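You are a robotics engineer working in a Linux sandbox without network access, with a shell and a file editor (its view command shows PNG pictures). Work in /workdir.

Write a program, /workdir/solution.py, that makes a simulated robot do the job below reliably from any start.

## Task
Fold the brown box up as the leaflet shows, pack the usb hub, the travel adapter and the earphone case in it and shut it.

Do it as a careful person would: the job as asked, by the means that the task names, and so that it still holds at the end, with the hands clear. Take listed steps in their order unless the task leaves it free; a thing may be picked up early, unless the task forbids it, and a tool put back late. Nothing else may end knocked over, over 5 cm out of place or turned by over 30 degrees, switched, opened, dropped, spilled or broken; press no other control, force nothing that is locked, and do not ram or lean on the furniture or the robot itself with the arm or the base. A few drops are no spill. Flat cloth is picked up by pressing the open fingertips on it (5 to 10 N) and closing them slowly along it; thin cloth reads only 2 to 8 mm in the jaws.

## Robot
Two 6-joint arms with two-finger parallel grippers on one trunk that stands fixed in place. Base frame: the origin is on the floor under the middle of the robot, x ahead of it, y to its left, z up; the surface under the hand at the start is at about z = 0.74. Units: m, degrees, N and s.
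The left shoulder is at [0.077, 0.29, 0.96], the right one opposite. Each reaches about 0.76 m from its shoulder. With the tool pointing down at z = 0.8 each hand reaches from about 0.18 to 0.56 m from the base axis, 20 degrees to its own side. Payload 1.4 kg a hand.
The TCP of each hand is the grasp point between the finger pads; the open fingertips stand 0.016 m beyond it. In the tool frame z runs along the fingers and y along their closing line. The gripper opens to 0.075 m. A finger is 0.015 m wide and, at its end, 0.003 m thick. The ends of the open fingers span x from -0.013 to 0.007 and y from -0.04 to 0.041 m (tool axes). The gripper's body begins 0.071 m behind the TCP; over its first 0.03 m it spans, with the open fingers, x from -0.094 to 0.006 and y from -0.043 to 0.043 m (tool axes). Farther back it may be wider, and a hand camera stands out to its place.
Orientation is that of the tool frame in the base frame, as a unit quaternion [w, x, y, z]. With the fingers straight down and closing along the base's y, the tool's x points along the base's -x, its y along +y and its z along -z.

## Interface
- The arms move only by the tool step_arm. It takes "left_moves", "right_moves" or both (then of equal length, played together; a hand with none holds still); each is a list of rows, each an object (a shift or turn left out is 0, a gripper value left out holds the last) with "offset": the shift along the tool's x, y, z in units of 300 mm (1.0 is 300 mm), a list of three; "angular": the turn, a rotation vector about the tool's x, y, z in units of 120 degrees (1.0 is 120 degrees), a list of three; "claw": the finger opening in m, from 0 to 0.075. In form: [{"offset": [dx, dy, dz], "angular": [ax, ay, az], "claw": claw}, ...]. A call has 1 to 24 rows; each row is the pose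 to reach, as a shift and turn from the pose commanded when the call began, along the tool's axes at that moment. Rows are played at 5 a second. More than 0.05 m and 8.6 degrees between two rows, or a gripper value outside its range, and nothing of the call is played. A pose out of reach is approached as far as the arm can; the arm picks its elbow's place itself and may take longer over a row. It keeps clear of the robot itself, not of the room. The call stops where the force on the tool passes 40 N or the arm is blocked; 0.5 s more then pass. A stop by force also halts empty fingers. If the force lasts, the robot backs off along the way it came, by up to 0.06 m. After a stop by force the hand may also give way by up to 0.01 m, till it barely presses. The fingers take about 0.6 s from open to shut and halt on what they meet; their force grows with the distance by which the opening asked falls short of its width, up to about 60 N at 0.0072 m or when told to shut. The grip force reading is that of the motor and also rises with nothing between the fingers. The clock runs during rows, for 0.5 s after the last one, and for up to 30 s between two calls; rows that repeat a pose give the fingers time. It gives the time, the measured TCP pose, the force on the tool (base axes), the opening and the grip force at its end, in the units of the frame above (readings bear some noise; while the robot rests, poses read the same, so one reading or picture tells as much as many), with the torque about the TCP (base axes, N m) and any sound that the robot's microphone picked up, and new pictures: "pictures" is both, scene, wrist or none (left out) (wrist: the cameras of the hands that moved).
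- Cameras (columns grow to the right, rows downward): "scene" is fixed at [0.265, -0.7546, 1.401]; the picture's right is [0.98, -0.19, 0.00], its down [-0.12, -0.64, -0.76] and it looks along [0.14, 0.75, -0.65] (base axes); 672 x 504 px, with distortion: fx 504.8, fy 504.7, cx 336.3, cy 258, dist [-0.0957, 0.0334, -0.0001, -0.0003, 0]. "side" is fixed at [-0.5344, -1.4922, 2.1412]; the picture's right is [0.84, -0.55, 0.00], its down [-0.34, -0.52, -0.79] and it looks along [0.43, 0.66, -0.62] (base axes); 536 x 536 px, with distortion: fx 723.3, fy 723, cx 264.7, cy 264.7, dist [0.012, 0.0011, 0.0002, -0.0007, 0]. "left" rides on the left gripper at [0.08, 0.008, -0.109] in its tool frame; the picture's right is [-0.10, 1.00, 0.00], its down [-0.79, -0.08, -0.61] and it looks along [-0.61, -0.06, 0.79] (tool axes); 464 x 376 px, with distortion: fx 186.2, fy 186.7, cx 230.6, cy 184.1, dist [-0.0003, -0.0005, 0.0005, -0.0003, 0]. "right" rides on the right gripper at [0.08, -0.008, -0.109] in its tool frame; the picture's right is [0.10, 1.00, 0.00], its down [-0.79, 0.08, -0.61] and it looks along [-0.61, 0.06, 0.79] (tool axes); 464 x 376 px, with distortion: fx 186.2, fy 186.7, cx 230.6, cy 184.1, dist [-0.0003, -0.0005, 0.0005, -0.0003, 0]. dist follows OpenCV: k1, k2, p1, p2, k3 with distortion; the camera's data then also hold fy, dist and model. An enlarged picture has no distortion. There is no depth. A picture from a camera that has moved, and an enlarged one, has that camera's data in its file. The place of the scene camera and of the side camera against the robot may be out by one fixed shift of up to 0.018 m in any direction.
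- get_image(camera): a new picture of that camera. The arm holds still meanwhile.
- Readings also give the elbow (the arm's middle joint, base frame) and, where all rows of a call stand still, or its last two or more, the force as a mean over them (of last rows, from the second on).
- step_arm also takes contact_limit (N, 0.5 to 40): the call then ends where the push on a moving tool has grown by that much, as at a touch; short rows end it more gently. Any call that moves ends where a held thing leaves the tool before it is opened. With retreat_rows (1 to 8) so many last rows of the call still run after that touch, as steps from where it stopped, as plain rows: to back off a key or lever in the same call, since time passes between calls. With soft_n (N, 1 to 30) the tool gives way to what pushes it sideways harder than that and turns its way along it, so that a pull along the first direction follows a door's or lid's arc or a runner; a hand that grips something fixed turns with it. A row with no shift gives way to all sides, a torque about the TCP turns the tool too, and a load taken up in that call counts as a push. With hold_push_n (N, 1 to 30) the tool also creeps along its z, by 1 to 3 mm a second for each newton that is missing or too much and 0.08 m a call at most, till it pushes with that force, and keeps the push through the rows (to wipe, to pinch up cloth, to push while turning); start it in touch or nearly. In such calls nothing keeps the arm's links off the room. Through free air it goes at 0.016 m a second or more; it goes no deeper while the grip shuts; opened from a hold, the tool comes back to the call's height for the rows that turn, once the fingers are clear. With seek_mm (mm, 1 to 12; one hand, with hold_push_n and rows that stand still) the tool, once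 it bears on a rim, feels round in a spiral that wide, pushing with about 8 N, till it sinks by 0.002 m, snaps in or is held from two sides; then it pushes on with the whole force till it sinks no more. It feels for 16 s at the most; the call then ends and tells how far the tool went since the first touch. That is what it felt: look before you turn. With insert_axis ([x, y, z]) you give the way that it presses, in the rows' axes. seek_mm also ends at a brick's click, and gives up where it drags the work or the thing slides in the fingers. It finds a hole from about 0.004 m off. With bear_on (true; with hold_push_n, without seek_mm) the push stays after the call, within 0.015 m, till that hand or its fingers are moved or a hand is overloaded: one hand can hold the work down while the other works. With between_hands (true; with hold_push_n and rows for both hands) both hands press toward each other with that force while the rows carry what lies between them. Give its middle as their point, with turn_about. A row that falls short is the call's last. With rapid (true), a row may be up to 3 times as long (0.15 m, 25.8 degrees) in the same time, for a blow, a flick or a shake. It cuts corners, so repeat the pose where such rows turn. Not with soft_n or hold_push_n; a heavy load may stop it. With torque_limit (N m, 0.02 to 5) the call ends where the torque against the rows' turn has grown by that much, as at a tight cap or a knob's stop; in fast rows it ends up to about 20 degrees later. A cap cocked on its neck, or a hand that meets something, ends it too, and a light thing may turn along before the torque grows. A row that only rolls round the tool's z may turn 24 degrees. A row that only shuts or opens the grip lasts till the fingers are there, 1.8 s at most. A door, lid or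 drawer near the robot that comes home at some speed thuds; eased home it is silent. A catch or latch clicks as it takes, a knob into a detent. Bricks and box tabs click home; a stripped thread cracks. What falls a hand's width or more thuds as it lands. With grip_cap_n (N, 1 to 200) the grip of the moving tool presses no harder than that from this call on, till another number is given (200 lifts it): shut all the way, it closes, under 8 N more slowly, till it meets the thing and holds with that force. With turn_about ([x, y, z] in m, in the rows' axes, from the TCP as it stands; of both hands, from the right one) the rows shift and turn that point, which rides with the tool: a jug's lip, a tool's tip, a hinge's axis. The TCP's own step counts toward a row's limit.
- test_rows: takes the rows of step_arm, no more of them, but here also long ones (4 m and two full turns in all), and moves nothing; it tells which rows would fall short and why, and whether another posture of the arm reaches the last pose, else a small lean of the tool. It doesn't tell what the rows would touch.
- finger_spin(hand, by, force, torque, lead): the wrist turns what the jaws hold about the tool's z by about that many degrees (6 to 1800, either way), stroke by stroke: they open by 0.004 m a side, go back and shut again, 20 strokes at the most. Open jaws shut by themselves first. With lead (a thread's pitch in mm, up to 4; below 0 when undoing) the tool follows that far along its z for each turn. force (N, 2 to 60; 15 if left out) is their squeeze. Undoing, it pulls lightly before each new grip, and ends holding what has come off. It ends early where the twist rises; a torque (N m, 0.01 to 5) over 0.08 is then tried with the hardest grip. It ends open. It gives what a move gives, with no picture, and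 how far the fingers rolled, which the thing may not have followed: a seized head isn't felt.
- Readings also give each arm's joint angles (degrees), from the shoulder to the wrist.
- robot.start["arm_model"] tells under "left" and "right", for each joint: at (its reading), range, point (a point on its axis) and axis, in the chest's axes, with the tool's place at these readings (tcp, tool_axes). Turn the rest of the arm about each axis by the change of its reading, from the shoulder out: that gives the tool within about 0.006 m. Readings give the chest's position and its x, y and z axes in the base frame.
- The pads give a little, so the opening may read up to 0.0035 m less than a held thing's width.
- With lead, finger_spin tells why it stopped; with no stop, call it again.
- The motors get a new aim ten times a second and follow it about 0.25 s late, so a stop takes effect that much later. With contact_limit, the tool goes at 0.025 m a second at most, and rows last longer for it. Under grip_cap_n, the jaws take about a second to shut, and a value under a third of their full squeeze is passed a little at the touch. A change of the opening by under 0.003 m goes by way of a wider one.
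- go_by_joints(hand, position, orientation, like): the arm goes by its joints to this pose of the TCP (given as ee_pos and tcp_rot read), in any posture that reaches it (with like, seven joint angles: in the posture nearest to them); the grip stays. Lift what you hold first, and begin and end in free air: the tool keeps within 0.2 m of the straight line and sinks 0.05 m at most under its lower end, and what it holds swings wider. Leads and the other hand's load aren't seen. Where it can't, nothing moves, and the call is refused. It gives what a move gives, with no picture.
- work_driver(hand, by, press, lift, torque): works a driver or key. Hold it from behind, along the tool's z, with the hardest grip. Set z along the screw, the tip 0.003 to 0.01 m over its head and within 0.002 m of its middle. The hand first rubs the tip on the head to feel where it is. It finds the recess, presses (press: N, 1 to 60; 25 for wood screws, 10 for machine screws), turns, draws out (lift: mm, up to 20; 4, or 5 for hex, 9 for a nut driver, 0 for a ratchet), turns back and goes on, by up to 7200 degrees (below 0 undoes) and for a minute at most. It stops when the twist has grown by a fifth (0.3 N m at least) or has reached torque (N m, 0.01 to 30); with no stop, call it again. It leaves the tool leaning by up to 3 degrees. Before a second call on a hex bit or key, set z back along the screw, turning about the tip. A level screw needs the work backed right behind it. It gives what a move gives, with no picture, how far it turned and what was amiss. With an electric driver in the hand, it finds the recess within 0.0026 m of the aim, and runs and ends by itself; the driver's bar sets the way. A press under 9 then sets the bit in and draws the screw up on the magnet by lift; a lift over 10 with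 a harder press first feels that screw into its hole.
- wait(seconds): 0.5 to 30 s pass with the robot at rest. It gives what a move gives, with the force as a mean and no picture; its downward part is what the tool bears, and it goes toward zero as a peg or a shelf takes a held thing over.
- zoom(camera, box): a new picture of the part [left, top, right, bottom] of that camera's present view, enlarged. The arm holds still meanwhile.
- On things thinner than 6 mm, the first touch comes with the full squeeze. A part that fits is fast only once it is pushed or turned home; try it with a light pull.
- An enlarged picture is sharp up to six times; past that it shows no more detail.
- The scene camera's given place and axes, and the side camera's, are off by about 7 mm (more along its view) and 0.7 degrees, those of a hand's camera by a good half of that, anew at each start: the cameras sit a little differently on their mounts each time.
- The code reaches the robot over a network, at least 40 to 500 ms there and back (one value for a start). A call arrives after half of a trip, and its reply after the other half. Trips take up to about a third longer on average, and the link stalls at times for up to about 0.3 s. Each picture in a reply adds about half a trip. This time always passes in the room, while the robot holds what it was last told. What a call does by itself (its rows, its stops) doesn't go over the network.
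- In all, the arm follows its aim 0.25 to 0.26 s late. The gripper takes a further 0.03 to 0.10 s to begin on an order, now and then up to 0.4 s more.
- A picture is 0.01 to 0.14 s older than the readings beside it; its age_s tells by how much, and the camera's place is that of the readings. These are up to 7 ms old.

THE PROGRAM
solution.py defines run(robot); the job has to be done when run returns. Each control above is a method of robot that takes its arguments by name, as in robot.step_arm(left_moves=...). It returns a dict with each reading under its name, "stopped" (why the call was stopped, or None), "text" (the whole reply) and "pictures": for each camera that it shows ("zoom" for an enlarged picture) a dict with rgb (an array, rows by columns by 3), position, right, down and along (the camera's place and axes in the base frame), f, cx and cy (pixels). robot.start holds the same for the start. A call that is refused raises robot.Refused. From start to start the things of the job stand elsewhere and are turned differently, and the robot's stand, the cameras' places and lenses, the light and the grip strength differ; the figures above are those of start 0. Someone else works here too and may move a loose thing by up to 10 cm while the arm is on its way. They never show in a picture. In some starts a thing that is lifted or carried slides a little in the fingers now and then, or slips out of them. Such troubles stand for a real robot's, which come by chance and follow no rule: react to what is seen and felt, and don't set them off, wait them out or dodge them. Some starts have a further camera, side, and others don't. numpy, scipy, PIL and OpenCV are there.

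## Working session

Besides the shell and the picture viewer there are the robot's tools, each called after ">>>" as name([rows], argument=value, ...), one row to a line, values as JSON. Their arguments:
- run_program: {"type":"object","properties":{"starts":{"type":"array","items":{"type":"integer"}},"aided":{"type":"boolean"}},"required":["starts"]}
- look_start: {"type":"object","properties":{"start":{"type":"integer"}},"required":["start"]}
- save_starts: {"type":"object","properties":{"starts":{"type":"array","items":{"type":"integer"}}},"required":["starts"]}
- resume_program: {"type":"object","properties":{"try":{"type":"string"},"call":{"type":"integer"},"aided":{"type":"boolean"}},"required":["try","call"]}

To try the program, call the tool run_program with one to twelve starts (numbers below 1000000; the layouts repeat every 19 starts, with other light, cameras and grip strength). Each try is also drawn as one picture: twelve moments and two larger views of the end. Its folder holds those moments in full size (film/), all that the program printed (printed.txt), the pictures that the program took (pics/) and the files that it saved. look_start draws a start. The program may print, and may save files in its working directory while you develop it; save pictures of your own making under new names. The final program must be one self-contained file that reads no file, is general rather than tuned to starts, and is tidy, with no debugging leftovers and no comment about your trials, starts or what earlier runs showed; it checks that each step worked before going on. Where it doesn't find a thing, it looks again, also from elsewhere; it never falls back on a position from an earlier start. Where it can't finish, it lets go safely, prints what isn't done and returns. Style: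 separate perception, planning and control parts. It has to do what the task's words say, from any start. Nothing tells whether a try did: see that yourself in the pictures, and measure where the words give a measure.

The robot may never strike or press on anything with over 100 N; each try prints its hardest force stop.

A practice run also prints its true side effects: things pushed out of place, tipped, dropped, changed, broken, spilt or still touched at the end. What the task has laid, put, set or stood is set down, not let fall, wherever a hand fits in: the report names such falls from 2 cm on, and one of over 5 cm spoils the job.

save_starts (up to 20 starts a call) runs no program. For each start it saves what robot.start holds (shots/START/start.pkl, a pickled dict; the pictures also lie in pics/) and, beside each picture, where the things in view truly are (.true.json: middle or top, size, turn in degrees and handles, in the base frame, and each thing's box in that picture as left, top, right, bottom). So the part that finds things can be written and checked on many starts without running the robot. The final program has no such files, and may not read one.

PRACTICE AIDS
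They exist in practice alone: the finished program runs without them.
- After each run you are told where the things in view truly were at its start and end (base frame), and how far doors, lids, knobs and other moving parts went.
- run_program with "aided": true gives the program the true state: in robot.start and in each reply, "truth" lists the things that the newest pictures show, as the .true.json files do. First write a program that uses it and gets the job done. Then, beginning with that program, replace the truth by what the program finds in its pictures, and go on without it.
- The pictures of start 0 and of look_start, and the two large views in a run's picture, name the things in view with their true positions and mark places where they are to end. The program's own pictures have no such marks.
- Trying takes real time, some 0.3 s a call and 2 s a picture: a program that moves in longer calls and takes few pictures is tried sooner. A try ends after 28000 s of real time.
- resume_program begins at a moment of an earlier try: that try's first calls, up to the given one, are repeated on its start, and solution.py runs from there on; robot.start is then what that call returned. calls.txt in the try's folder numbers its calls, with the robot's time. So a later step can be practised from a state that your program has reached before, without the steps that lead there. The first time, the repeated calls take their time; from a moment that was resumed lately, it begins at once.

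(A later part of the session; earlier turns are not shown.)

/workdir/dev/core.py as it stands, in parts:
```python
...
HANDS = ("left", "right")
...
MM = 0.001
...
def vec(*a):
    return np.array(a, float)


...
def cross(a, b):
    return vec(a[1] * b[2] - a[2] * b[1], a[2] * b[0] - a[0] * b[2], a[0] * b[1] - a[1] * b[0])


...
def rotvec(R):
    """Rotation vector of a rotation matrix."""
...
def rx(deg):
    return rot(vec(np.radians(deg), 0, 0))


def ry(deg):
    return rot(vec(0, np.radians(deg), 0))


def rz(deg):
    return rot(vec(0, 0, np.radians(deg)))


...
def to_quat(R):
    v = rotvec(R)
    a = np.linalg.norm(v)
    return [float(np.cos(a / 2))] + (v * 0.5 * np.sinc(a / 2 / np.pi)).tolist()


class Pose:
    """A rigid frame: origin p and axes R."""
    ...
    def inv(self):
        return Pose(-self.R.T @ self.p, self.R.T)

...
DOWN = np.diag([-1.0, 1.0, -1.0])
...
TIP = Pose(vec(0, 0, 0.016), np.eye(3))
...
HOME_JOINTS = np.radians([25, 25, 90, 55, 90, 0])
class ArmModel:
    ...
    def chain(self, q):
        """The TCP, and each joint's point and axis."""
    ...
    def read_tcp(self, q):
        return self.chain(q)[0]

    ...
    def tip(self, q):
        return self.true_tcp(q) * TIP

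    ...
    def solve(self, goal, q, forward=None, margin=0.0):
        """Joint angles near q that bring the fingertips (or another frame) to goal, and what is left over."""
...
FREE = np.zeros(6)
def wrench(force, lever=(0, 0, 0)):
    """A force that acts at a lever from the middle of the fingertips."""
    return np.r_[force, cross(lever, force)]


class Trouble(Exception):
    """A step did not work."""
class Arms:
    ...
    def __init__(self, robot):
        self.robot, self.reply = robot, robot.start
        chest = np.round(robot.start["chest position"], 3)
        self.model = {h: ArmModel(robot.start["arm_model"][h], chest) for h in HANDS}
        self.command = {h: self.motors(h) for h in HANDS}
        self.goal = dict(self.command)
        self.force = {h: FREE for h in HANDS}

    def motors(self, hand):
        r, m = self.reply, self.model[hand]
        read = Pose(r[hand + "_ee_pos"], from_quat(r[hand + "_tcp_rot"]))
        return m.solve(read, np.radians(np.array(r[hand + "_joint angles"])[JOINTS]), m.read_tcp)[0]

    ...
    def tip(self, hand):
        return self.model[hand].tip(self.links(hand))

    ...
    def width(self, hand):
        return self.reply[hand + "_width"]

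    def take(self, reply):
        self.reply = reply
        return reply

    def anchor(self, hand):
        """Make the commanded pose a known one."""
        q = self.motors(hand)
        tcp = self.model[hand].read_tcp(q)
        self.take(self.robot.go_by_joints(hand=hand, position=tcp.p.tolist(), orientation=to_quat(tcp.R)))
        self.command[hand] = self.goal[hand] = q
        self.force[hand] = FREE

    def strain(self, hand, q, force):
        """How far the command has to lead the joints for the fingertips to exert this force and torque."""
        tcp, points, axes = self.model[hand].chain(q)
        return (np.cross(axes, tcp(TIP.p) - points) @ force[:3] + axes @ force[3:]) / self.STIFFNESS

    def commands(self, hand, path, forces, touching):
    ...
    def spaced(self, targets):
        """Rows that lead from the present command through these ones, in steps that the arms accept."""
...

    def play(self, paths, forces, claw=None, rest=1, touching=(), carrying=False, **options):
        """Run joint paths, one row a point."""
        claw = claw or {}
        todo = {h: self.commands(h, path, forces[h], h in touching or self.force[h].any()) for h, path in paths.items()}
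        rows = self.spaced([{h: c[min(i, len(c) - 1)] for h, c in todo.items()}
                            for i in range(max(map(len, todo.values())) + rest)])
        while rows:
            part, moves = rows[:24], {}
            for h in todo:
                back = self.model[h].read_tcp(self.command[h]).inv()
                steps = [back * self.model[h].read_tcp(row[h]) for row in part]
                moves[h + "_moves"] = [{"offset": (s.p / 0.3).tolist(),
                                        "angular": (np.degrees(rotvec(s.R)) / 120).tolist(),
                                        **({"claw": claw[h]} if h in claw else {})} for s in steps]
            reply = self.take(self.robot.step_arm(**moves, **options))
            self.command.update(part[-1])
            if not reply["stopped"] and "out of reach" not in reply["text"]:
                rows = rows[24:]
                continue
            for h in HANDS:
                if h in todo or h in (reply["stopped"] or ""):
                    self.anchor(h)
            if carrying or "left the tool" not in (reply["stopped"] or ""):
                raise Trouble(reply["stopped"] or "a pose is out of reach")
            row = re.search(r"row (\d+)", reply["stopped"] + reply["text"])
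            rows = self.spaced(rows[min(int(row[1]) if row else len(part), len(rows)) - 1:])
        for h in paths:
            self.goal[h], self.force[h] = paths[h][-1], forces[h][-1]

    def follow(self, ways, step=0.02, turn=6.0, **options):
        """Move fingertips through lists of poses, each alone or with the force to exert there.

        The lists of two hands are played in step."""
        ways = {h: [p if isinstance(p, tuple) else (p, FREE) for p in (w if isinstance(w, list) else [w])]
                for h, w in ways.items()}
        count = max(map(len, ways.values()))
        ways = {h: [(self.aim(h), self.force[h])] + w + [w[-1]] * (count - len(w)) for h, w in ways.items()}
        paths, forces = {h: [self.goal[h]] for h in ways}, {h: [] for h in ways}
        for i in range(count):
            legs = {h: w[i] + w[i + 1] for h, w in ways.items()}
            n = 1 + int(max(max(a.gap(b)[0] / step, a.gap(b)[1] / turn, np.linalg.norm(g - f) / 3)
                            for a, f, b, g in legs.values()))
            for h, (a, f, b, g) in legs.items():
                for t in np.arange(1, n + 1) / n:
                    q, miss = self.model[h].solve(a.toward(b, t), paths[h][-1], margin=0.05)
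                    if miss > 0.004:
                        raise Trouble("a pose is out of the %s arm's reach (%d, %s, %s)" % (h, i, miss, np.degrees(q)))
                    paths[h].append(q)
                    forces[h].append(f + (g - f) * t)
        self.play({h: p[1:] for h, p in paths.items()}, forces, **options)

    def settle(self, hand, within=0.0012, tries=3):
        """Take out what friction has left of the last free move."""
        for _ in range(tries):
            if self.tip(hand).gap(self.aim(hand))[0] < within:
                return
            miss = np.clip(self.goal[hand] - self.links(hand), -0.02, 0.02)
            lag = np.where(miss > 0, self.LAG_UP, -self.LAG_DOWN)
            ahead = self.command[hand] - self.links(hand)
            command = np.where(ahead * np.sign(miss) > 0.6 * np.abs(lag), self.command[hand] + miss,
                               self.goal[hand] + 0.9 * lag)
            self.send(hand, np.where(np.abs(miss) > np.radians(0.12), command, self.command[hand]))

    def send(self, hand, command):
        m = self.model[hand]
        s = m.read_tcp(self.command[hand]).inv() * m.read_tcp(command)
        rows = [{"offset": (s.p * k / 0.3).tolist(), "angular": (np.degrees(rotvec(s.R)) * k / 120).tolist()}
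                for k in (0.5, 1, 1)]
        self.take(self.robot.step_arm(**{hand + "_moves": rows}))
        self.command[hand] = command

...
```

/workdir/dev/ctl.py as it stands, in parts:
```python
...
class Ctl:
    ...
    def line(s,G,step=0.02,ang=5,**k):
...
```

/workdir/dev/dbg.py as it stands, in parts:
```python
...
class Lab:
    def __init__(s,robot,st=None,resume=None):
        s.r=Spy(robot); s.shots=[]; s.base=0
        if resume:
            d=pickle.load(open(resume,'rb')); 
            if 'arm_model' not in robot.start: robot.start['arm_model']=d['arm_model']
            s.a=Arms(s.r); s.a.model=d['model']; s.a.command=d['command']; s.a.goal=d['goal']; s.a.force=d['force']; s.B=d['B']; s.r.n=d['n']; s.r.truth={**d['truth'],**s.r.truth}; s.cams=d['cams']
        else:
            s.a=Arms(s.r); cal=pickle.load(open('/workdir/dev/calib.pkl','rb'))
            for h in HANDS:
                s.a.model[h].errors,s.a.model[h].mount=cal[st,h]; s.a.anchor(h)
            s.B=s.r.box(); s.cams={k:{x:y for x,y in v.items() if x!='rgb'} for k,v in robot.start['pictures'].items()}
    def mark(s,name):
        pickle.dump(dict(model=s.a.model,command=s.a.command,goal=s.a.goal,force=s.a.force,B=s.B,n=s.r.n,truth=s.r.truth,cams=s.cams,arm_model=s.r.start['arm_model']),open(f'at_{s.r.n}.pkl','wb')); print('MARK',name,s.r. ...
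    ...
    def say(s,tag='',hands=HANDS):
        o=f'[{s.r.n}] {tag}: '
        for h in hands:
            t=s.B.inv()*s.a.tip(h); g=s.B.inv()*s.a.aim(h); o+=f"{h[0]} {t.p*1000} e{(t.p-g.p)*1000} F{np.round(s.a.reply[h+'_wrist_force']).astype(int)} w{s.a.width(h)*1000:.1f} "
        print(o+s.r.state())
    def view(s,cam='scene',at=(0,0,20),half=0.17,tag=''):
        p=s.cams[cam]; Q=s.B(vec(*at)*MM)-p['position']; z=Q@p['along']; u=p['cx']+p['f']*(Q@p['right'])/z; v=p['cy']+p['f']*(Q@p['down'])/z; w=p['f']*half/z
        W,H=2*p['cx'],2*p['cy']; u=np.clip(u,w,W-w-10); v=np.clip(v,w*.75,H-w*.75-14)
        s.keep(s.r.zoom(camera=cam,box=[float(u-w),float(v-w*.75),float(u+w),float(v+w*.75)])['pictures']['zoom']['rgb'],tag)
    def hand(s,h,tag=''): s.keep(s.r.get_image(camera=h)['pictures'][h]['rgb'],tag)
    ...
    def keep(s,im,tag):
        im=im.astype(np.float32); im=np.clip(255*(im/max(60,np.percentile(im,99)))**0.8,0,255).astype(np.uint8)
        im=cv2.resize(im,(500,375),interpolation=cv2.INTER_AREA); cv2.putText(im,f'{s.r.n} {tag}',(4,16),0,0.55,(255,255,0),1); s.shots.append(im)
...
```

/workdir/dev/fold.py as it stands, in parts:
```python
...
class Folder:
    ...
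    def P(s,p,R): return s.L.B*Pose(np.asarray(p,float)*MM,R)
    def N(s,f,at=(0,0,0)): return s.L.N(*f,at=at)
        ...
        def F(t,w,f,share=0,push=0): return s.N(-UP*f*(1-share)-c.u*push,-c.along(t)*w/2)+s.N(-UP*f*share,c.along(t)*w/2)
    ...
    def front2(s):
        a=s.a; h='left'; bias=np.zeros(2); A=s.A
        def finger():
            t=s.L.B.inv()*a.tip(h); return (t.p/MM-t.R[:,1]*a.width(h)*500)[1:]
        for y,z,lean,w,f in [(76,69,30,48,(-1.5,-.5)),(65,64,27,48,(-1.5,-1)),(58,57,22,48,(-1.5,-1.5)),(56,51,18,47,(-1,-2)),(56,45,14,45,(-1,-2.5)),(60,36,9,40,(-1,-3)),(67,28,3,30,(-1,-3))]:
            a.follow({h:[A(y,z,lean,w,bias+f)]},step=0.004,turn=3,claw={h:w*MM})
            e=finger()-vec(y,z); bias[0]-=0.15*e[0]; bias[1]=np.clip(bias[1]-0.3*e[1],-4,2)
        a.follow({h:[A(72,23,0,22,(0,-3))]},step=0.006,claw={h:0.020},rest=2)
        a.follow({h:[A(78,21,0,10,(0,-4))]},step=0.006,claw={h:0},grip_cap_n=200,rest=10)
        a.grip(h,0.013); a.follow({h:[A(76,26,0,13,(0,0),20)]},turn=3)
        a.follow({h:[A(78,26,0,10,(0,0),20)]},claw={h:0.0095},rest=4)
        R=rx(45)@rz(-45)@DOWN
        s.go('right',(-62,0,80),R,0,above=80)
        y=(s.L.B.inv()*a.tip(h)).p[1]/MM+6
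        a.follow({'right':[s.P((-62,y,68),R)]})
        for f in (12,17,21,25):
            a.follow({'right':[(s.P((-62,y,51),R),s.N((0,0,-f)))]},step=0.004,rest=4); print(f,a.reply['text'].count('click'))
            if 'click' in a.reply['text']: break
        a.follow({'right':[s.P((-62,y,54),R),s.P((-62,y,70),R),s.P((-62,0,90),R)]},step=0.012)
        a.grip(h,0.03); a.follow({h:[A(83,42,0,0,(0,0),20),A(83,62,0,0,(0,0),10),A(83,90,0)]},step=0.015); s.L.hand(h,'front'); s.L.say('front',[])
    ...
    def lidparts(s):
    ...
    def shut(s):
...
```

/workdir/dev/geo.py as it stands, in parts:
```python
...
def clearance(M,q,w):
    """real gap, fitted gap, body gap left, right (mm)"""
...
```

View /workdir/runs/062_start0/film.png

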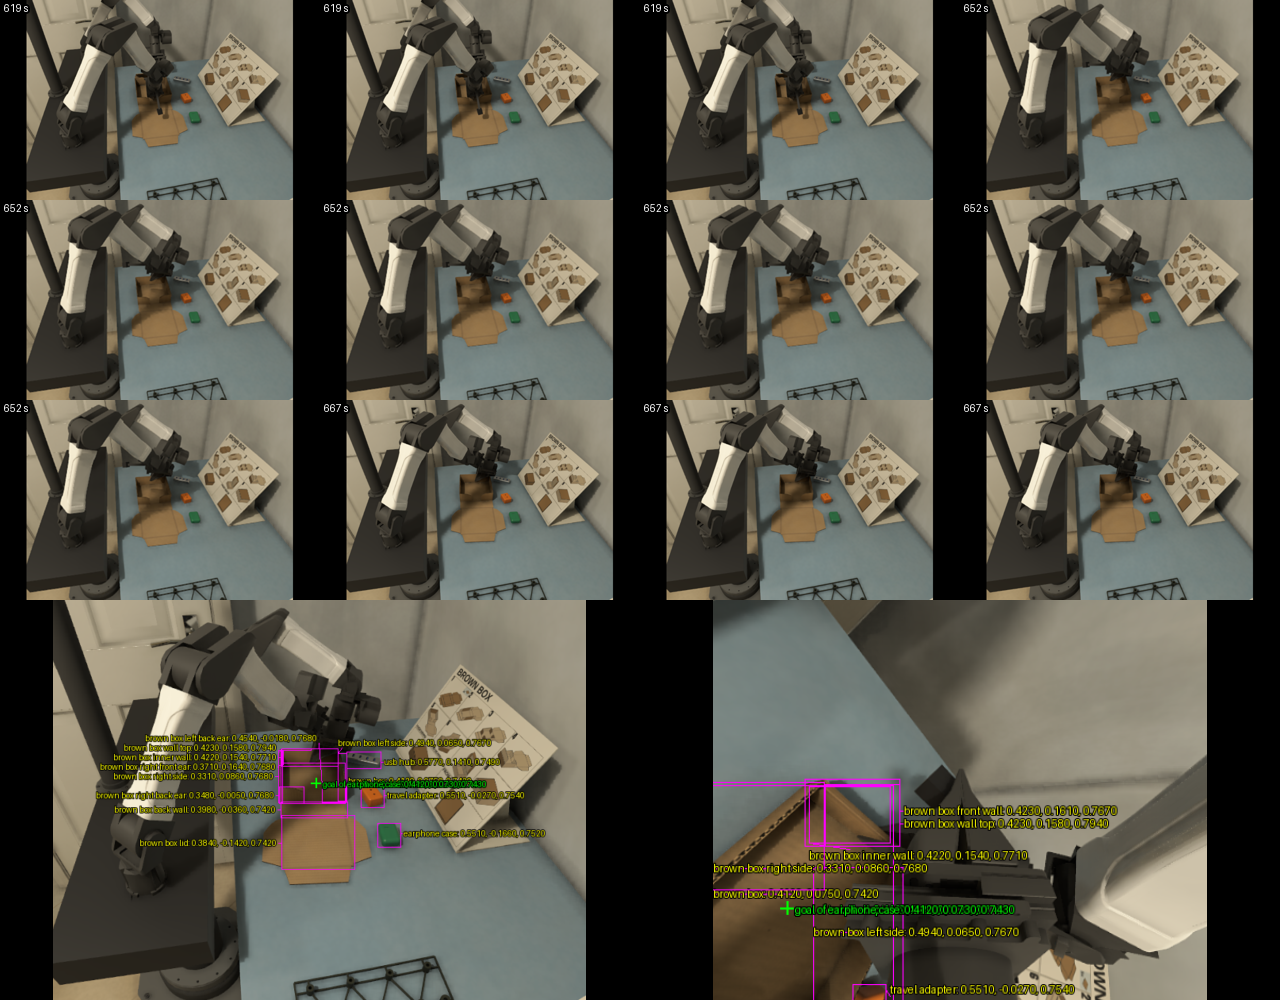

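```bash
cd /workdir/dev; cat > t.py <<'E'
from geo import *
np.set_printoptions(precision=1,suppress=True,linewidth=200)
d=pickle.load(open('/workdir/runs/056_start0/at_263.pkl','rb')); M=d['model']; B=d['B']
print(B.p,np.degrees(rotvec(B.R)))
ST=vec(80,80,80,10,10,10)
def strain(m,q,f):
    tcp,points,axes=m.chain(q); return (np.cross(axes,tcp(TIP.p)-points)@f[:3]+axes@f[3:])/ST
def cl(l,r,f,wl=0.0095):
    q={};miss=0
    for h,p in zip(HANDS,(l,r)):
        q[h],e=M[h].solve(B*Pose(vec(*p[:3])*MM,p[3]),HOME_JOINTS,margin=0.05); miss=max(miss,e)
    c0=clearance(M,q,{'left':wl,'right':0}); q0=q['right'].copy()
    q['right']=q['right']+strain(M['right'],q['right'],wrench(vec(0,0,-f)))
    return c0.astype(int),clearance(M,q,{'left':wl,'right':0}).astype(int),np.degrees(q0).astype(int),'MISS' if miss>1e-3 else ''
for lean in (20,):
  l=(0,83,26,ry(lean)@DOWN)
  for a in (45,55,65):
    for b in (0,-10,-20,-30):
      for yaw in (-70,-45,-20,0,45,90):
        R=ry(b)@rx(a)@rz(yaw)@DOWN
        o=cl(l,(-62,86,51,R),17)
        if not o[3]: print(lean,a,b,yaw,*o)
E
python t.py
```

```text
[0.4 0.1 0.7] [ 0.  0. -2.]
20 45 0 -45 [ 32  35 164  98] [ 76  69 164  41] [ 44  44 108 -10  59  99] 
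20 45 0 -20 [  3  30 164  65] [ 59  52 164  12] [ 44  44 103  -6  59  74] 
20 45 0 0 [-16  25 164  39] [ 48  38 164   9] [ 45  44 100  -3  59  55] 
20 45 0 45 [ -5  20 164  70] [ 33  47 164  50] [48 42 97  0 61 13] 
20 45 0 90 [  1  24 164  83] [ 36  55 164  51] [ 52  39 101  -1  63 -28] 
20 45 -10 -45 [ 31  44 164  79] [ 90  73 164  12] [ 47  41 113 -18  66  96] 
20 45 -10 -20 [  1  33 164  38] [ 75  60 164   9] [ 47  41 109 -14  66  71] 
20 45 -10 0 [ -4  37 164  18] [ 66  52 164  21] [ 47  41 106 -11  66  52] 
20 45 -10 45 [-10  33 164  68] [ 47  66 164  45] [ 51  39 103  -8  69   9] 
20 45 -10 90 [ 13  28 164  70] [ 50  62 164  43] [ 55  36 107 -10  72 -31] 
20 45 -20 -45 [ 34  41 164  52] [106  82 164  13] [ 49  40 118 -26  73  92] 
20 45 -20 -20 [  9  41 164  12] [ 91  69 164  11] [ 49  39 114 -22  73  67] 
20 45 -20 0 [  8  33 164   9] [ 77  66 164  19] [ 50  38 112 -19  74  48] 
20 45 -20 45 [-11  37 164  72] [ 58  71 164  40] [ 54  36 110 -16  77   6] 
20 45 -20 90 [ 29  41 164  61] [ 70  73 164  20] [ 59  35 112 -18  80 -35] 
20 45 -30 -70 [ 47  55 164  33] [134 100 164   0] [ 52  41 125 -40  80 113] 
20 45 -30 -45 [ 36  55 164  27] [118  95 164  16] [ 51  39 122 -36  80  87] 
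20 45 -30 -20 [ 23  55 164  -5] [100  82 164  28] [ 52  38 119 -31  80  63] 
20 45 -30 0 [ 16  36 164  20] [ 87  58 164  34] [ 53  37 117 -28  81  44] 
20 45 -30 45 [-12  40 164  65] [ 75  68 164  30] [ 57  35 115 -25  85   1] 
20 45 -30 90 [ 37  49 164  44] [ 92  84 164   0] [ 62  36 117 -27  88 -40] 
20 55 0 -45 [ 39  32 164  78] [ 94  80 164  43] [ 43  47 113 -29  52 103] 
20 55 0 -20 [ 13  41 164  52] [ 79  68 164  11] [ 43  47 110 -24  52  78] 
20 55 0 0 [-12  28 164  31] [ 69  48 164  25] [ 43  45 107 -21  53  59] 
20 55 0 45 [ -7  25 164  77] [ 45  58 164  63] [ 46  42 106 -18  55  16] 
20 55 0 90 [ -4  37 164  82] [ 71  59 164  57] [ 50  38 111 -20  58 -25] 
20 55 -10 -45 [ 37  39 164  64] [104  79 164  16] [ 44  46 117 -35  59  98] 
20 55 -10 -20 [  7  40 164  26] [ 90  67 164  20] [ 44  44 114 -31  59  73] 
20 55 -10 0 [ -2  42 164  21] [ 80  57 164  29] [ 45  43 112 -28  59  54] 
20 55 -10 45 [ -5  35 164  84] [ 59  77 164  55] [ 49  39 112 -25  62  11] 
20 55 -10 90 [ 15  49 164  72] [ 81  64 164  37] [ 53  37 116 -27  65 -30] 
20 55 -20 -45 [ 38  35 164  43] [115  84 164  17] [ 46  45 121 -42  64  93] 
20 55 -20 -20 [  9  50 164   7] [103  72 164  25] [ 46  43 118 -38  65  68] 
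20 55 -20 0 [  7  43 164  17] [ 83  72 164  37] [ 47  41 117 -35  65  49] 
20 55 -20 45 [-13  44 164  74] [ 74  84 164  36] [ 51  38 117 -32  69   6] 
20 55 -20 90 [ 33  48 164  58] [ 96  79 164  18] [ 56  36 120 -35  73 -35] 
20 55 -30 -70 [ 58  50 164  17] [130 101 164  -7] [ 48  47 126 -54  71 112] 
20 55 -30 -45 [ 35  48 164  18] [127  94 164   5] [ 48  45 124 -50  70  87] 
20 55 -30 -20 [ 18  57 164   6] [109  82 164  15] [ 48  42 122 -46  71  62] 
20 55 -30 0 [ 22  40 164  37] [ 89  63 164  19] [ 50  40 121 -43  72  43] 
20 55 -30 45 [ -7  52 164  54] [ 89  75 164  16] [ 54  37 121 -40  76   1] 
20 55 -30 90 [ 48  47 164  37] [113  95 164   0] [ 59  37 124 -44  80 -41] 
20 65 0 -45 [ 43  39 164  57] [ 97  88 164  38] [ 42  54 116 -49  47 109] 
20 65 0 -20 [ 21  43 164  39] [ 95  75 164  16] [ 41  52 113 -44  47  84] 
20 65 0 0 [ -3  35 164  29] [ 86  55 164  42] [ 42  50 112 -42  47  64] 
20 65 0 45 [  5  34 164  80] [ 53  70 164  51] [ 44  45 113 -38  49  21] 
20 65 0 90 [  2  40 164  65] [ 88  59 164  31] [ 48  41 118 -41  53 -20] 
20 65 -10 -45 [ 40  38 164  48] [104  85 164  22] [ 43  53 118 -53  52 103] 
20 65 -10 -20 [ 14  47 164  21] [104  71 164  32] [ 43  50 116 -49  52  77] 
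20 65 -10 0 [ -1  46 164  24] [ 83  60 164  41] [ 43  48 116 -46  52  58] 
20 65 -10 45 [  7  39 164  66] [ 65  77 164  35] [ 46  43 117 -43  55  15] 
20 65 -10 90 [ 18  52 164  49] [107  63 164  14] [ 51  40 122 -47  59 -27] 
20 65 -20 -45 [ 38  45 164  32] [112  86 164  19] [ 44  52 121 -58  56  96] 
20 65 -20 -20 [ 11  49 164  12] [107  72 164  25] [ 44  49 119 -54  57  71] 
20 65 -20 0 [  6  53 164  37] [ 83  72 164  26] [ 45  47 119 -51  57  51] 
20 65 -20 45 [  2  41 164  50] [ 76  91 164  18] [ 49  42 121 -49  61   8] 
20 65 -20 90 [ 37  45 164  31] [120  77 164  -3] [ 53  40 125 -53  65 -34] 
20 65 -30 -70 [ 54  45 164  16] [122 101 164  -1] [ 46  55 124 -68  61 114] 
20 65 -30 -45 [ 35  35 164   7] [122  92 164   8] [ 45  52 123 -63  61  89] 
20 65 -30 -20 [ 15  51 164  22] [104  78 164  12] [ 45  49 122 -59  61  64] 
20 65 -30 0 [ 17  37 164  38] [ 85  68 164  11] [ 47  46 122 -57  62  44] 
20 65 -30 45 [  6  50 164  33] [ 89  81 164   1] [ 51  42 125 -56  66   1] 
20 65 -30 90 [ 52  46 164  12] [133  95 164 -21] [ 56  42 128 -60  70 -41] 
```

```bash
cd /workdir/dev; cat > exp.py <<'E'
from fold import *
import geo
@guarded
def run(robot,keep):
    L=Lab(robot,resume='/workdir/runs/056_start0/at_263.pkl'); keep.append(L); a=L.a; F=Folder(L)
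    for h in HANDS: a.command[h]=a.goal[h]=a.motors(h); t=L.B.inv()*a.tip(h); print(h,t.p*1000,np.degrees(rotvec(t.R@DOWN.T)),a.width(h))
    print(geo.clearance(a.model,a.command,{h:a.width(h) for h in HANDS}))
    L.view(cam='side',at=(0,80,80),half=0.18); L.view(at=(0,80,60),half=0.14); L.hand('left'); L.hand('right'); L.say()
E
```

```text
(no output)
```

>>> resume_program(try="062_start0", call=282, aided=true)

```text
start 0: the program ran to its end; ended at 660 s after 4 calls; force stops 0; side effects: kit box front is still touched; kit box inner is still touched; picture: runs/063_start0/film.png
truly, at the start (base frame, m): brown box middle [0.357, -0.037, 0.741], turned 174.0 degrees; usb hub middle [0.577, 0.141, 0.749], turned -31.0 degrees; brown box inside top [0.357, -0.039, 0.743], turned 174.0 degrees; travel adapter middle [0.551, -0.027, 0.754], turned 99.0 degrees; earphone case middle [0.551, -0.166, 0.752], turned 84.0 degrees; brown box right front ear middle [0.262, 0.085, 0.741], turned to -0.0 degrees (shut 90.0, open 0.0); brown box back wall middle [0.346, -0.149, 0.741], turned to -0.0 degrees (shut 90.0, open 0.0); brown box inner wall middle [0.374, 0.131, 0.741], turned to -0.0 degrees (shut 90.0, open 0.0); brown box wall top middle [0.371, 0.103, 0.741], turned to -0.0 degrees (shut 90.0, open 0.0); brown box right back ear middle [0.239, -0.138, 0.741], turned to 0.0 degrees (shut 90.0, open 0.0); brown box front wall middle [0.368, 0.074, 0.741], turned to -0.0 degrees (shut 90.0, open 0.0); brown box lid middle [0.335, -0.256, 0.741], turned to 0.0 degrees (shut 90.0, open 0.0); brown box right lid wing middle [0.238, -0.249, 0.741], turned to 0.0 degrees (shut 90.0, open 0.0); brown box right side middle [0.25,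 -0.027, 0.741], turned to -0.0 degrees (shut 90.0, open 0.0); brown box left back ear middle [0.452, -0.159, 0.741], turned to 0.0 degrees (shut 90.0, open 0.0); brown box left lid wing middle [0.431, -0.269, 0.741], turned to 0.0 degrees (shut 90.0, open 0.0)
truly, at the end (base frame, m): brown box middle [0.394, 0.075, 0.742], turned 175.0 degrees; usb hub middle [0.577, 0.141, 0.749], turned -31.0 degrees; brown box inside top [0.394, 0.074, 0.743], turned 175.0 degrees; travel adapter middle [0.551, -0.027, 0.754], turned 99.0 degrees; earphone case middle [0.551, -0.166, 0.752], turned 84.0 degrees; brown box wall top middle [0.402, 0.158, 0.795], turned to 54.5 degrees (shut 90.0, open 0.0); brown box inner wall middle [0.402, 0.154, 0.771], turned to 121.3 degrees (shut 90.0, open 0.0); brown box front wall middle [0.402, 0.161, 0.767], turned to 90.5 degrees (shut 90.0, open 0.0); brown box left front ear middle [0.455, 0.153, 0.768], turned to 90.0 degrees (shut 90.0, open 0.0); brown box right front ear middle [0.349, 0.163, 0.768], turned to 90.0 degrees (shut 90.0, open 0.0); brown box left side middle [0.476, 0.068, 0.767], turned to 88.7 degrees (shut 90.0, open 0.0); brown box right side middle [0.313, 0.083, 0.767], turned to 88.7 degrees (shut 90.0, open 0.0); brown box left back ear middle [0.44, -0.016, 0.768], turned to 83.2 degrees (shut 90.0, open 0.0); brown box right back ear middle [0.333, -0.006, 0.768], turned to 82.1 degrees (shut 90.0, open 0.0); brown box back wall middle [0.384, -0.036, 0.742], turned to -0.0 degrees (shut 90.0, open 0.0); brown box lid middle [0.374, -0.143, 0.742], turned to 0.0 degrees (shut 90.0, open 0.0)
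truly, parts that move: brown box right front ear turns from 90 (shut) to 0 (open) degrees: -0 at the start, -0 to 90 on the way, 90 at the end; brown box back wall turns from 90 (shut) to 0 (open) degrees: -0 at the start, -0 to 0.2 on the way, -0 at the end; brown box inner wall turns from 90 (shut) to 0 (open) degrees: -0 at the start, -0 to 132.6 on the way, 121.3 at the end; brown box wall top turns from 90 (shut) to 0 (open) degrees: -0 at the start, -0 to 56.7 on the way, 54.5 at the end; brown box right back ear turns from 90 (shut) to 0 (open) degrees: 0 at the start, 0 to 82.2 on the way, 82.1 at the end; brown box front wall turns from 90 (shut) to 0 (open) degrees: -0 at the start, -0 to 90.6 on the way, 90.5 at the end; brown box lid turns from 90 (shut) to 0 (open) degrees: 0 at the start, -0.2 to 0 on the way, 0 at the end; brown box right lid wing turns from 90 (shut) to 0 (open) degrees: 0 at the start, 0 to 0 on the way, 0 at the end
left [ 5.  98.8 26.9] [-0.5 19.7 -3.2] 0.0101
right [-30.1 108.4 197.7] [ 62.1  13.2 -33.9] 0.0
[  6.4  33.8 169.1 151. ]
  MSG 264 4.71 times; it has an f, cx and cy of its own
  MSG 265 5.07 times; it has an f, cx and cy of its own
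[267] : l [ 5.  98.8 26.9] e[0. 0. 0.] F[-1  6  0] w10.1 r [-30.1 108.4 197.7] e[0. 0. 0.] F[-3 -9  2] w0.0 box [0.394, 0.075, 0.742] -5 tilt 0 Rs=89 Ls=89 Rfe=90 Lfe=90 Rbe=82 Lbe=83 fw=90 top=54 in=121
```

```bash
cd /workdir/dev; python - <<'E'
s=open('core.py').read()
i=s.index("    def play(self"); j=s.index("    def follow(self")
s=s[:i]+'''    def send(self, targets, claw=None, carrying=False, **options):
        """Send joint commands as rows. A stop makes both hands forget their command, so both are set anew."""
        claw, rows = claw or {}, self.spaced(targets)
        while rows:
            part, moves = rows[:24], {}
            for h in part[0]:
                back = self.model[h].read_tcp(self.command[h]).inv()
                steps = [back * self.model[h].read_tcp(row[h]) for row in part]
                moves[h + "_moves"] = [{"offset": (s.p / 0.3).tolist(),
                                        "angular": (np.degrees(rotvec(s.R)) / 120).tolist(),
                                        **({"claw": claw[h]} if h in claw else {})} for s in steps]
            reply = self.take(self.robot.step_arm(**moves, **options))
            self.command.update(part[-1])
            if not reply["stopped"] and "out of reach" not in reply["text"]:
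                rows = rows[24:]
                continue
            before, goal, force = dict(self.command), dict(self.goal), dict(self.force)
            for h in HANDS:
                self.anchor(h)
            if carrying or "left the tool" not in (reply["stopped"] or ""):
                raise Trouble(reply["stopped"] or "a pose is out of reach")
            row = re.search(r"row (\\d+)", reply["stopped"] + reply["text"])
            rest = rows[min(int(row[1]) if row else len(part), len(rows)) - 1:]
            rows, self.goal, self.force = self.spaced([{**before, **r} for r in rest]), goal, force

    def play(self, paths, forces, rest=1, touching=(), **options):
        """Run joint paths, one row a point."""
        todo = {h: self.commands(h, path, forces[h], h in touching or self.force[h].any()) for h, path in paths.items()}
        self.send([{h: c[min(i, len(c) - 1)] for h, c in todo.items()}
                   for i in range(max(map(len, todo.values())) + rest)], **options)
        for h in paths:
            self.goal[h], self.force[h] = paths[h][-1], forces[h][-1]

'''+s[j:]
i=s.index("            self.send(hand, np.where")
s=s[:i]+'''            command = np.where(np.abs(miss) > np.radians(0.12), command, self.command[hand])
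            self.send([{hand: (self.command[hand] + command) / 2}, {hand: command}, {hand: command}])

    def grip(self, hand, width, rows=4, **options):
        self.send([{hand: self.command[hand]}] * rows, claw={hand: width}, **options)
'''
open('core.py','w').write(s)
E
cat > exp.py <<'E'
from fold import *
@guarded
def run(robot,keep):
    L=Lab(robot,resume='/workdir/runs/056_start0/at_263.pkl'); keep.append(L); a=L.a; F=Folder(L)
    F.front2(); L.mark('front'); F.lidparts(); F.shut()
E
```

```text
(no output)
```

>>> resume_program(try="056_start0", call=263, aided=true)

```text
start 0: the program ran to its end; ended at 662 s after 21 calls; force stops 0; side effects: kit box front is still touched; kit box roll is still touched; kit box inner is still touched; picture: runs/064_start0/film.png
truly, at the start (base frame, m): brown box middle [0.357, -0.037, 0.741], turned 174.0 degrees; usb hub middle [0.577, 0.141, 0.749], turned -31.0 degrees; brown box inside top [0.357, -0.039, 0.743], turned 174.0 degrees; travel adapter middle [0.551, -0.027, 0.754], turned 99.0 degrees; earphone case middle [0.551, -0.166, 0.752], turned 84.0 degrees; brown box right front ear middle [0.262, 0.085, 0.741], turned to -0.0 degrees (shut 90.0, open 0.0); brown box back wall middle [0.346, -0.149, 0.741], turned to -0.0 degrees (shut 90.0, open 0.0); brown box inner wall middle [0.374, 0.131, 0.741], turned to -0.0 degrees (shut 90.0, open 0.0); brown box wall top middle [0.371, 0.103, 0.741], turned to -0.0 degrees (shut 90.0, open 0.0); brown box right back ear middle [0.239, -0.138, 0.741], turned to 0.0 degrees (shut 90.0, open 0.0); brown box front wall middle [0.368, 0.074, 0.741], turned to -0.0 degrees (shut 90.0, open 0.0); brown box lid middle [0.335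, -0.256, 0.741], turned to 0.0 degrees (shut 90.0, open 0.0); brown box right lid wing middle [0.238, -0.249, 0.741], turned to 0.0 degrees (shut 90.0, open 0.0); brown box right side middle [0.25, -0.027, 0.741], turned to -0.0 degrees (shut 90.0, open 0.0); brown box left back ear middle [0.452, -0.159, 0.741], turned to 0.0 degrees (shut 90.0, open 0.0); brown box left lid wing middle [0.431, -0.269, 0.741], turned to 0.0 degrees (shut 90.0, open 0.0)
truly, at the end (base frame, m): brown box middle [0.391, 0.062, 0.742], turned 176.0 degrees; usb hub middle [0.577, 0.141, 0.749], turned -31.0 degrees; brown box inside top [0.391, 0.06, 0.743], turned 176.0 degrees; travel adapter middle [0.551, -0.027, 0.754], turned 99.0 degrees; earphone case middle [0.551, -0.166, 0.752], turned 84.0 degrees; brown box wall top middle [0.397, 0.145, 0.793], turned to 80.2 degrees (shut 90.0, open 0.0); brown box inner wall middle [0.396, 0.142, 0.768], turned to 100.1 degrees (shut 90.0, open 0.0); brown box front wall middle [0.397, 0.149, 0.767], turned to 89.6 degrees (shut 90.0, open 0.0); brown box right front ear middle [0.344, 0.149, 0.768], turned to 89.6 degrees (shut 90.0, open 0.0); brown box left front ear middle [0.449, 0.142, 0.768], turned to 89.6 degrees (shut 90.0, open 0.0); brown box right side middle [0.31, 0.067, 0.768], turned to 89.0 degrees (shut 90.0, open 0.0); brown box left side middle [0.473, 0.057, 0.768], turned to 89.0 degrees (shut 90.0, open 0.0); brown box right back ear middle [0.332, -0.022, 0.768], turned to 82.1 degrees (shut 90.0, open 0.0); brown box left back ear middle [0.439, -0.028, 0.768], turned to 83.2 degrees (shut 90.0, open 0.0); brown box back wall middle [0.384, -0.05, 0.742], turned to -0.4 degrees (shut 90.0, open 0.0); brown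 box right lid wing middle [0.281, -0.154, 0.742], turned to 0.2 degrees (shut 90.0, open 0.0)
truly, parts that move: brown box right front ear turns from 90 (shut) to 0 (open) degrees: -0 at the start, -0 to 90 on the way, 89.6 at the end; brown box back wall turns from 90 (shut) to 0 (open) degrees: -0 at the start, -1.9 to 0.2 on the way, -0.4 at the end; brown box inner wall turns from 90 (shut) to 0 (open) degrees: -0 at the start, -0 to 133.1 on the way, 100.1 at the end; brown box wall top turns from 90 (shut) to 0 (open) degrees: -0 at the start, -0 to 80.3 on the way, 80.2 at the end; brown box right back ear turns from 90 (shut) to 0 (open) degrees: 0 at the start, 0 to 82.2 on the way, 82.1 at the end; brown box front wall turns from 90 (shut) to 0 (open) degrees: -0 at the start, -0 to 90.6 on the way, 89.6 at the end; brown box lid turns from 90 (shut) to 0 (open) degrees: 0 at the start, -0.2 to 0 on the way, 0 at the end; brown box right lid wing turns from 90 (shut) to 0 (open) degrees: 0 at the start, 0 to 0.2 on the way, 0.2 at the end
12 0
17 0
  MSG 282 heard: click, click
  MSG 282 stopped in row 7 (right hand): the arm was blocked; the commanded pose is now the measured one
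  MSG 283 stopped (left hand): the held thing left the tool; the commanded pose is now the measured one
f.play({h: p[1:] for h, p in paths.items()}, forces, **options)
    ~~~~~~~~~^^^^^^^^^^^^^^^^^^^^^^^^^^^^^^^^^^^^^^^^^^^^^^^^^^^^^^^^^
  File "/workdir/dev/core.py", line 298, in play
    self.send([{h: c[min(i, len(c) - 1)] for h, c in todo.items()}
    ~~~~~~~~~^^^^^^^^^^^^^^^^^^^^^^^^^^^^^^^^^^^^^^^^^^^^^^^^^^^^^
               for i in range(max(map(len, todo.values())) + rest)], **options)
               ^^^^^^^^^^^^^^^^^^^^^^^^^^^^^^^^^^^^^^^^^^^^^^^^^^^^^^^^^^^^^^^^
  File "/workdir/dev/core.py", line 290, in send
    raise Trouble(reply["stopped"] or "a pose is out of reach")
core.Trouble: stopped in row 7 (right hand): the arm was blocked; the commanded pose is now the measured one
```

```bash
cd /workdir/dev; python - <<'E'
s=open('core.py').read()
s=s.replace('''    def take(self, reply):
        self.reply = reply
''','''    def take(self, reply):
        self.reply = reply
        self.clicks += sum(line.count("click") for line in reply["text"].split("\\n") if line.startswith("heard"))
''')
s=s.replace("self.robot, self.reply = robot, robot.start\n","self.robot, self.reply, self.clicks = robot, robot.start, 0\n")
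i=s.index("    def anchor(self"); j=s.index("    def strain(self")
s=s[:i]+'''    def anchor(self):
        """Make the commanded poses known ones: those at which the hands stand."""
        for _ in range(3):
            stops = []
            for h in HANDS:
                q = self.motors(h)
                tcp = self.model[h].read_tcp(q)
                reply = self.take(self.robot.go_by_joints(hand=h, position=tcp.p.tolist(), orientation=to_quat(tcp.R)))
                self.command[h], self.goal[h], self.force[h] = q, q, FREE
                stops.append(reply["stopped"])
            if not any(stops):
                return

'''+s[j:]
s=s.replace('''            for h in HANDS:
                self.anchor(h)
''','''            self.anchor()
''')
open('core.py','w').write(s)
s=open('dbg.py').read()
s=s.replace("cal[st,h]; s.a.anchor(h)","cal[st,h]\n            s.a.anchor()")
open('dbg.py','w').write(s)
s=open('fold.py').read()
s=s.replace('''        for f in (12,17,21,25):
            a.follow({'right':[(s.P((-62,y,51),R),s.N((0,0,-f)))]},step=0.004,rest=4); print(f,a.reply['text'].count('click'))
            if 'click' in a.reply['text']: break
''','''        c0=a.clicks
        for f in (14,19,23,26):
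            try: a.follow({'right':[(s.P((-62,y,52),R),s.N((0,0,-f)))]},step=0.004,rest=4)
            except Trouble as e: print(e)
            print(f,a.clicks-c0)
            if a.clicks>c0: break
''')
open('fold.py','w').write(s)
E
grep -n "anchor" *.py | grep -v "^ctl\|^lib0\|^e1"
```

```text
core.py:235:    def anchor(self):
core.py:293:            self.anchor()
dbg.py:36:            s.a.anchor()
```

>>> resume_program(try="056_start0", call=263, aided=true)

```text
start 0: the program ran to its end; ended at 751 s after 61 calls; force stops 1, the hardest at 40 N; side effects: kit box lid is still touched; kit box left dust is still touched; picture: runs/065_start0/film.png
truly, at the start (base frame, m): brown box middle [0.357, -0.037, 0.741], turned 174.0 degrees; usb hub middle [0.577, 0.141, 0.749], turned -31.0 degrees; brown box inside top [0.357, -0.039, 0.743], turned 174.0 degrees; travel adapter middle [0.551, -0.027, 0.754], turned 99.0 degrees; earphone case middle [0.551, -0.166, 0.752], turned 84.0 degrees; brown box right front ear middle [0.262, 0.085, 0.741], turned to -0.0 degrees (shut 90.0, open 0.0); brown box back wall middle [0.346, -0.149, 0.741], turned to -0.0 degrees (shut 90.0, open 0.0); brown box inner wall middle [0.374, 0.131, 0.741], turned to -0.0 degrees (shut 90.0, open 0.0); brown box wall top middle [0.371, 0.103, 0.741], turned to -0.0 degrees (shut 90.0, open 0.0); brown box right back ear middle [0.239, -0.138, 0.741], turned to 0.0 degrees (shut 90.0, open 0.0); brown box front wall middle [0.368, 0.074, 0.741], turned to -0.0 degrees (shut 90.0, open 0.0); brown box lid middle [0.335, -0.256, 0.741], turned to 0.0 degrees (shut 90.0, open 0.0); brown box right lid wing middle [0.238, -0.249, 0.741], turned to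 0.0 degrees (shut 90.0, open 0.0); brown box right side middle [0.25, -0.027, 0.741], turned to -0.0 degrees (shut 90.0, open 0.0); brown box left back ear middle [0.452, -0.159, 0.741], turned to 0.0 degrees (shut 90.0, open 0.0); brown box left lid wing middle [0.431, -0.269, 0.741], turned to 0.0 degrees (shut 90.0, open 0.0)
truly, at the end (base frame, m): brown box middle [0.389, 0.058, 0.742], turned 177.0 degrees; usb hub middle [0.577, 0.141, 0.749], turned -31.0 degrees; brown box inside top [0.389, 0.057, 0.743], turned 177.0 degrees; travel adapter middle [0.551, -0.027, 0.754], turned 99.0 degrees; earphone case middle [0.551, -0.166, 0.752], turned 84.0 degrees; brown box left lid wing middle [0.474, -0.169, 0.742], turned to 1.3 degrees (shut 90.0, open 0.0); brown box lid middle [0.378, -0.161, 0.741], turned to 0.0 degrees (shut 90.0, open 0.0); brown box lid flap middle [0.372, -0.261, 0.75], turned to 25.2 degrees (shut 90.0, open 0.0); brown box back wall middle [0.383, -0.054, 0.742], turned to -0.0 degrees (shut 90.0, open 0.0); brown box left back ear middle [0.438, -0.031, 0.768], turned to 82.8 degrees (shut 90.0, open 0.0); brown box right lid wing middle [0.281, -0.159, 0.742], turned to 1.1 degrees (shut 90.0, open 0.0); brown box right back ear middle [0.331, -0.026, 0.768], turned to 81.7 degrees (shut 90.0, open 0.0); brown box right front ear middle [0.341, 0.144, 0.768], turned to 89.8 degrees (shut 90.0, open 0.0); brown box wall top middle [0.394, 0.142, 0.793], turned to 77.6 degrees (shut 90.0, open 0.0); brown box left side middle [0.471, 0.054, 0.767], turned to 88.8 degrees (shut 90.0, open 0.0); brown box front wall middle [0.394, 0.145, 0.767], turned to 89.6 degrees (shut 90.0, open 0.0)
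truly, parts that move: brown box right front ear turns from 90 (shut) to 0 (open) degrees: -0 at the start, -0 to 90 on the way, 89.8 at the end; brown box back wall turns from 90 (shut) to 0 (open) degrees: -0 at the start, -0.9 to 0.2 on the way, -0 at the end; brown box inner wall turns from 90 (shut) to 0 (open) degrees: -0 at the start, -0 to 132 on the way, 101.4 at the end; brown box wall top turns from 90 (shut) to 0 (open) degrees: -0 at the start, -0 to 78.9 on the way, 77.6 at the end; brown box right back ear turns from 90 (shut) to 0 (open) degrees: 0 at the start, 0 to 82.2 on the way, 81.7 at the end; brown box front wall turns from 90 (shut) to 0 (open) degrees: -0 at the start, -0 to 90.6 on the way, 89.6 at the end; brown box lid turns from 90 (shut) to 0 (open) degrees: 0 at the start, -0.2 to 0.1 on the way, 0 at the end; brown box right lid wing turns from 90 (shut) to 0 (open) degrees: 0 at the start, 0 to 1.1 on the way, 1.1 at the end
14 0
  MSG 281 stopped in row 5 (left hand): the held thing left the tool; the commanded pose is now the measured one
  MSG 284 heard: click, click
19 2
  MSG 285 stopped in row 8 (left hand): the held thing left the tool; the commanded pose is now the measured one
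[291] front: box [0.388, 0.061, 0.741] -3 tilt 0 Rs=88 Ls=89 Rfe=90 Lfe=90 Rbe=82 Lbe=83 fw=90 top=78 in=101 Rw=1
MARK front 291
bite r-2.9 in9.6 w47.0 g12 | r3.2 in9.9 w46.8 g11 | r16.3 in10.9 w46.2 g7 | r31.2 in8.3 w24.8 g0 |  False
[304] bitten: box [0.389, 0.061, 0.741] -3 tilt 0 Rfe=90 Rbe=82 Lbe=83 fw=90 top=78 in=101 Rw=1 flap=8
bite r-2.8 in10.4 w51.0 g10 | r3.3 in10.1 w50.6 g8 | r16.2 in10.5 w49.3 g8 | r32.1 in10.9 w46.4 g6 |  True
[317] bitten: box [0.389, 0.058, 0.742] -3 tilt 0 Rfe=90 Rbe=82 Lbe=83 fw=90 top=78 in=101 Rw=1 flap=25
  MSG 322 stopped in row 6 (right hand): the force on the tool passed its limit at 40 N (the readings are from after the stop); the commanded pose is now the measured one
  ~~~~~~~~~^^^^^^^^^^^^^^^^^^^^^^^^^^^^^^^^^^^^^^^^^^^^^^^^^^^^^^^^^
  File "/workdir/dev/core.py", line 303, in play
    self.send([{h: c[min(i, len(c) - 1)] for h, c in todo.items()}
    ~~~~~~~~~^^^^^^^^^^^^^^^^^^^^^^^^^^^^^^^^^^^^^^^^^^^^^^^^^^^^^
               for i in range(max(map(len, todo.values())) + rest)], **options)
               ^^^^^^^^^^^^^^^^^^^^^^^^^^^^^^^^^^^^^^^^^^^^^^^^^^^^^^^^^^^^^^^^
  File "/workdir/dev/core.py", line 295, in send
    raise Trouble(reply["stopped"] or "a pose is out of reach")
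core.Trouble: stopped in row 6 (right hand): the force on the tool passed its limit at 40 N (the readings are from after the stop); the commanded pose is now the measured one
```

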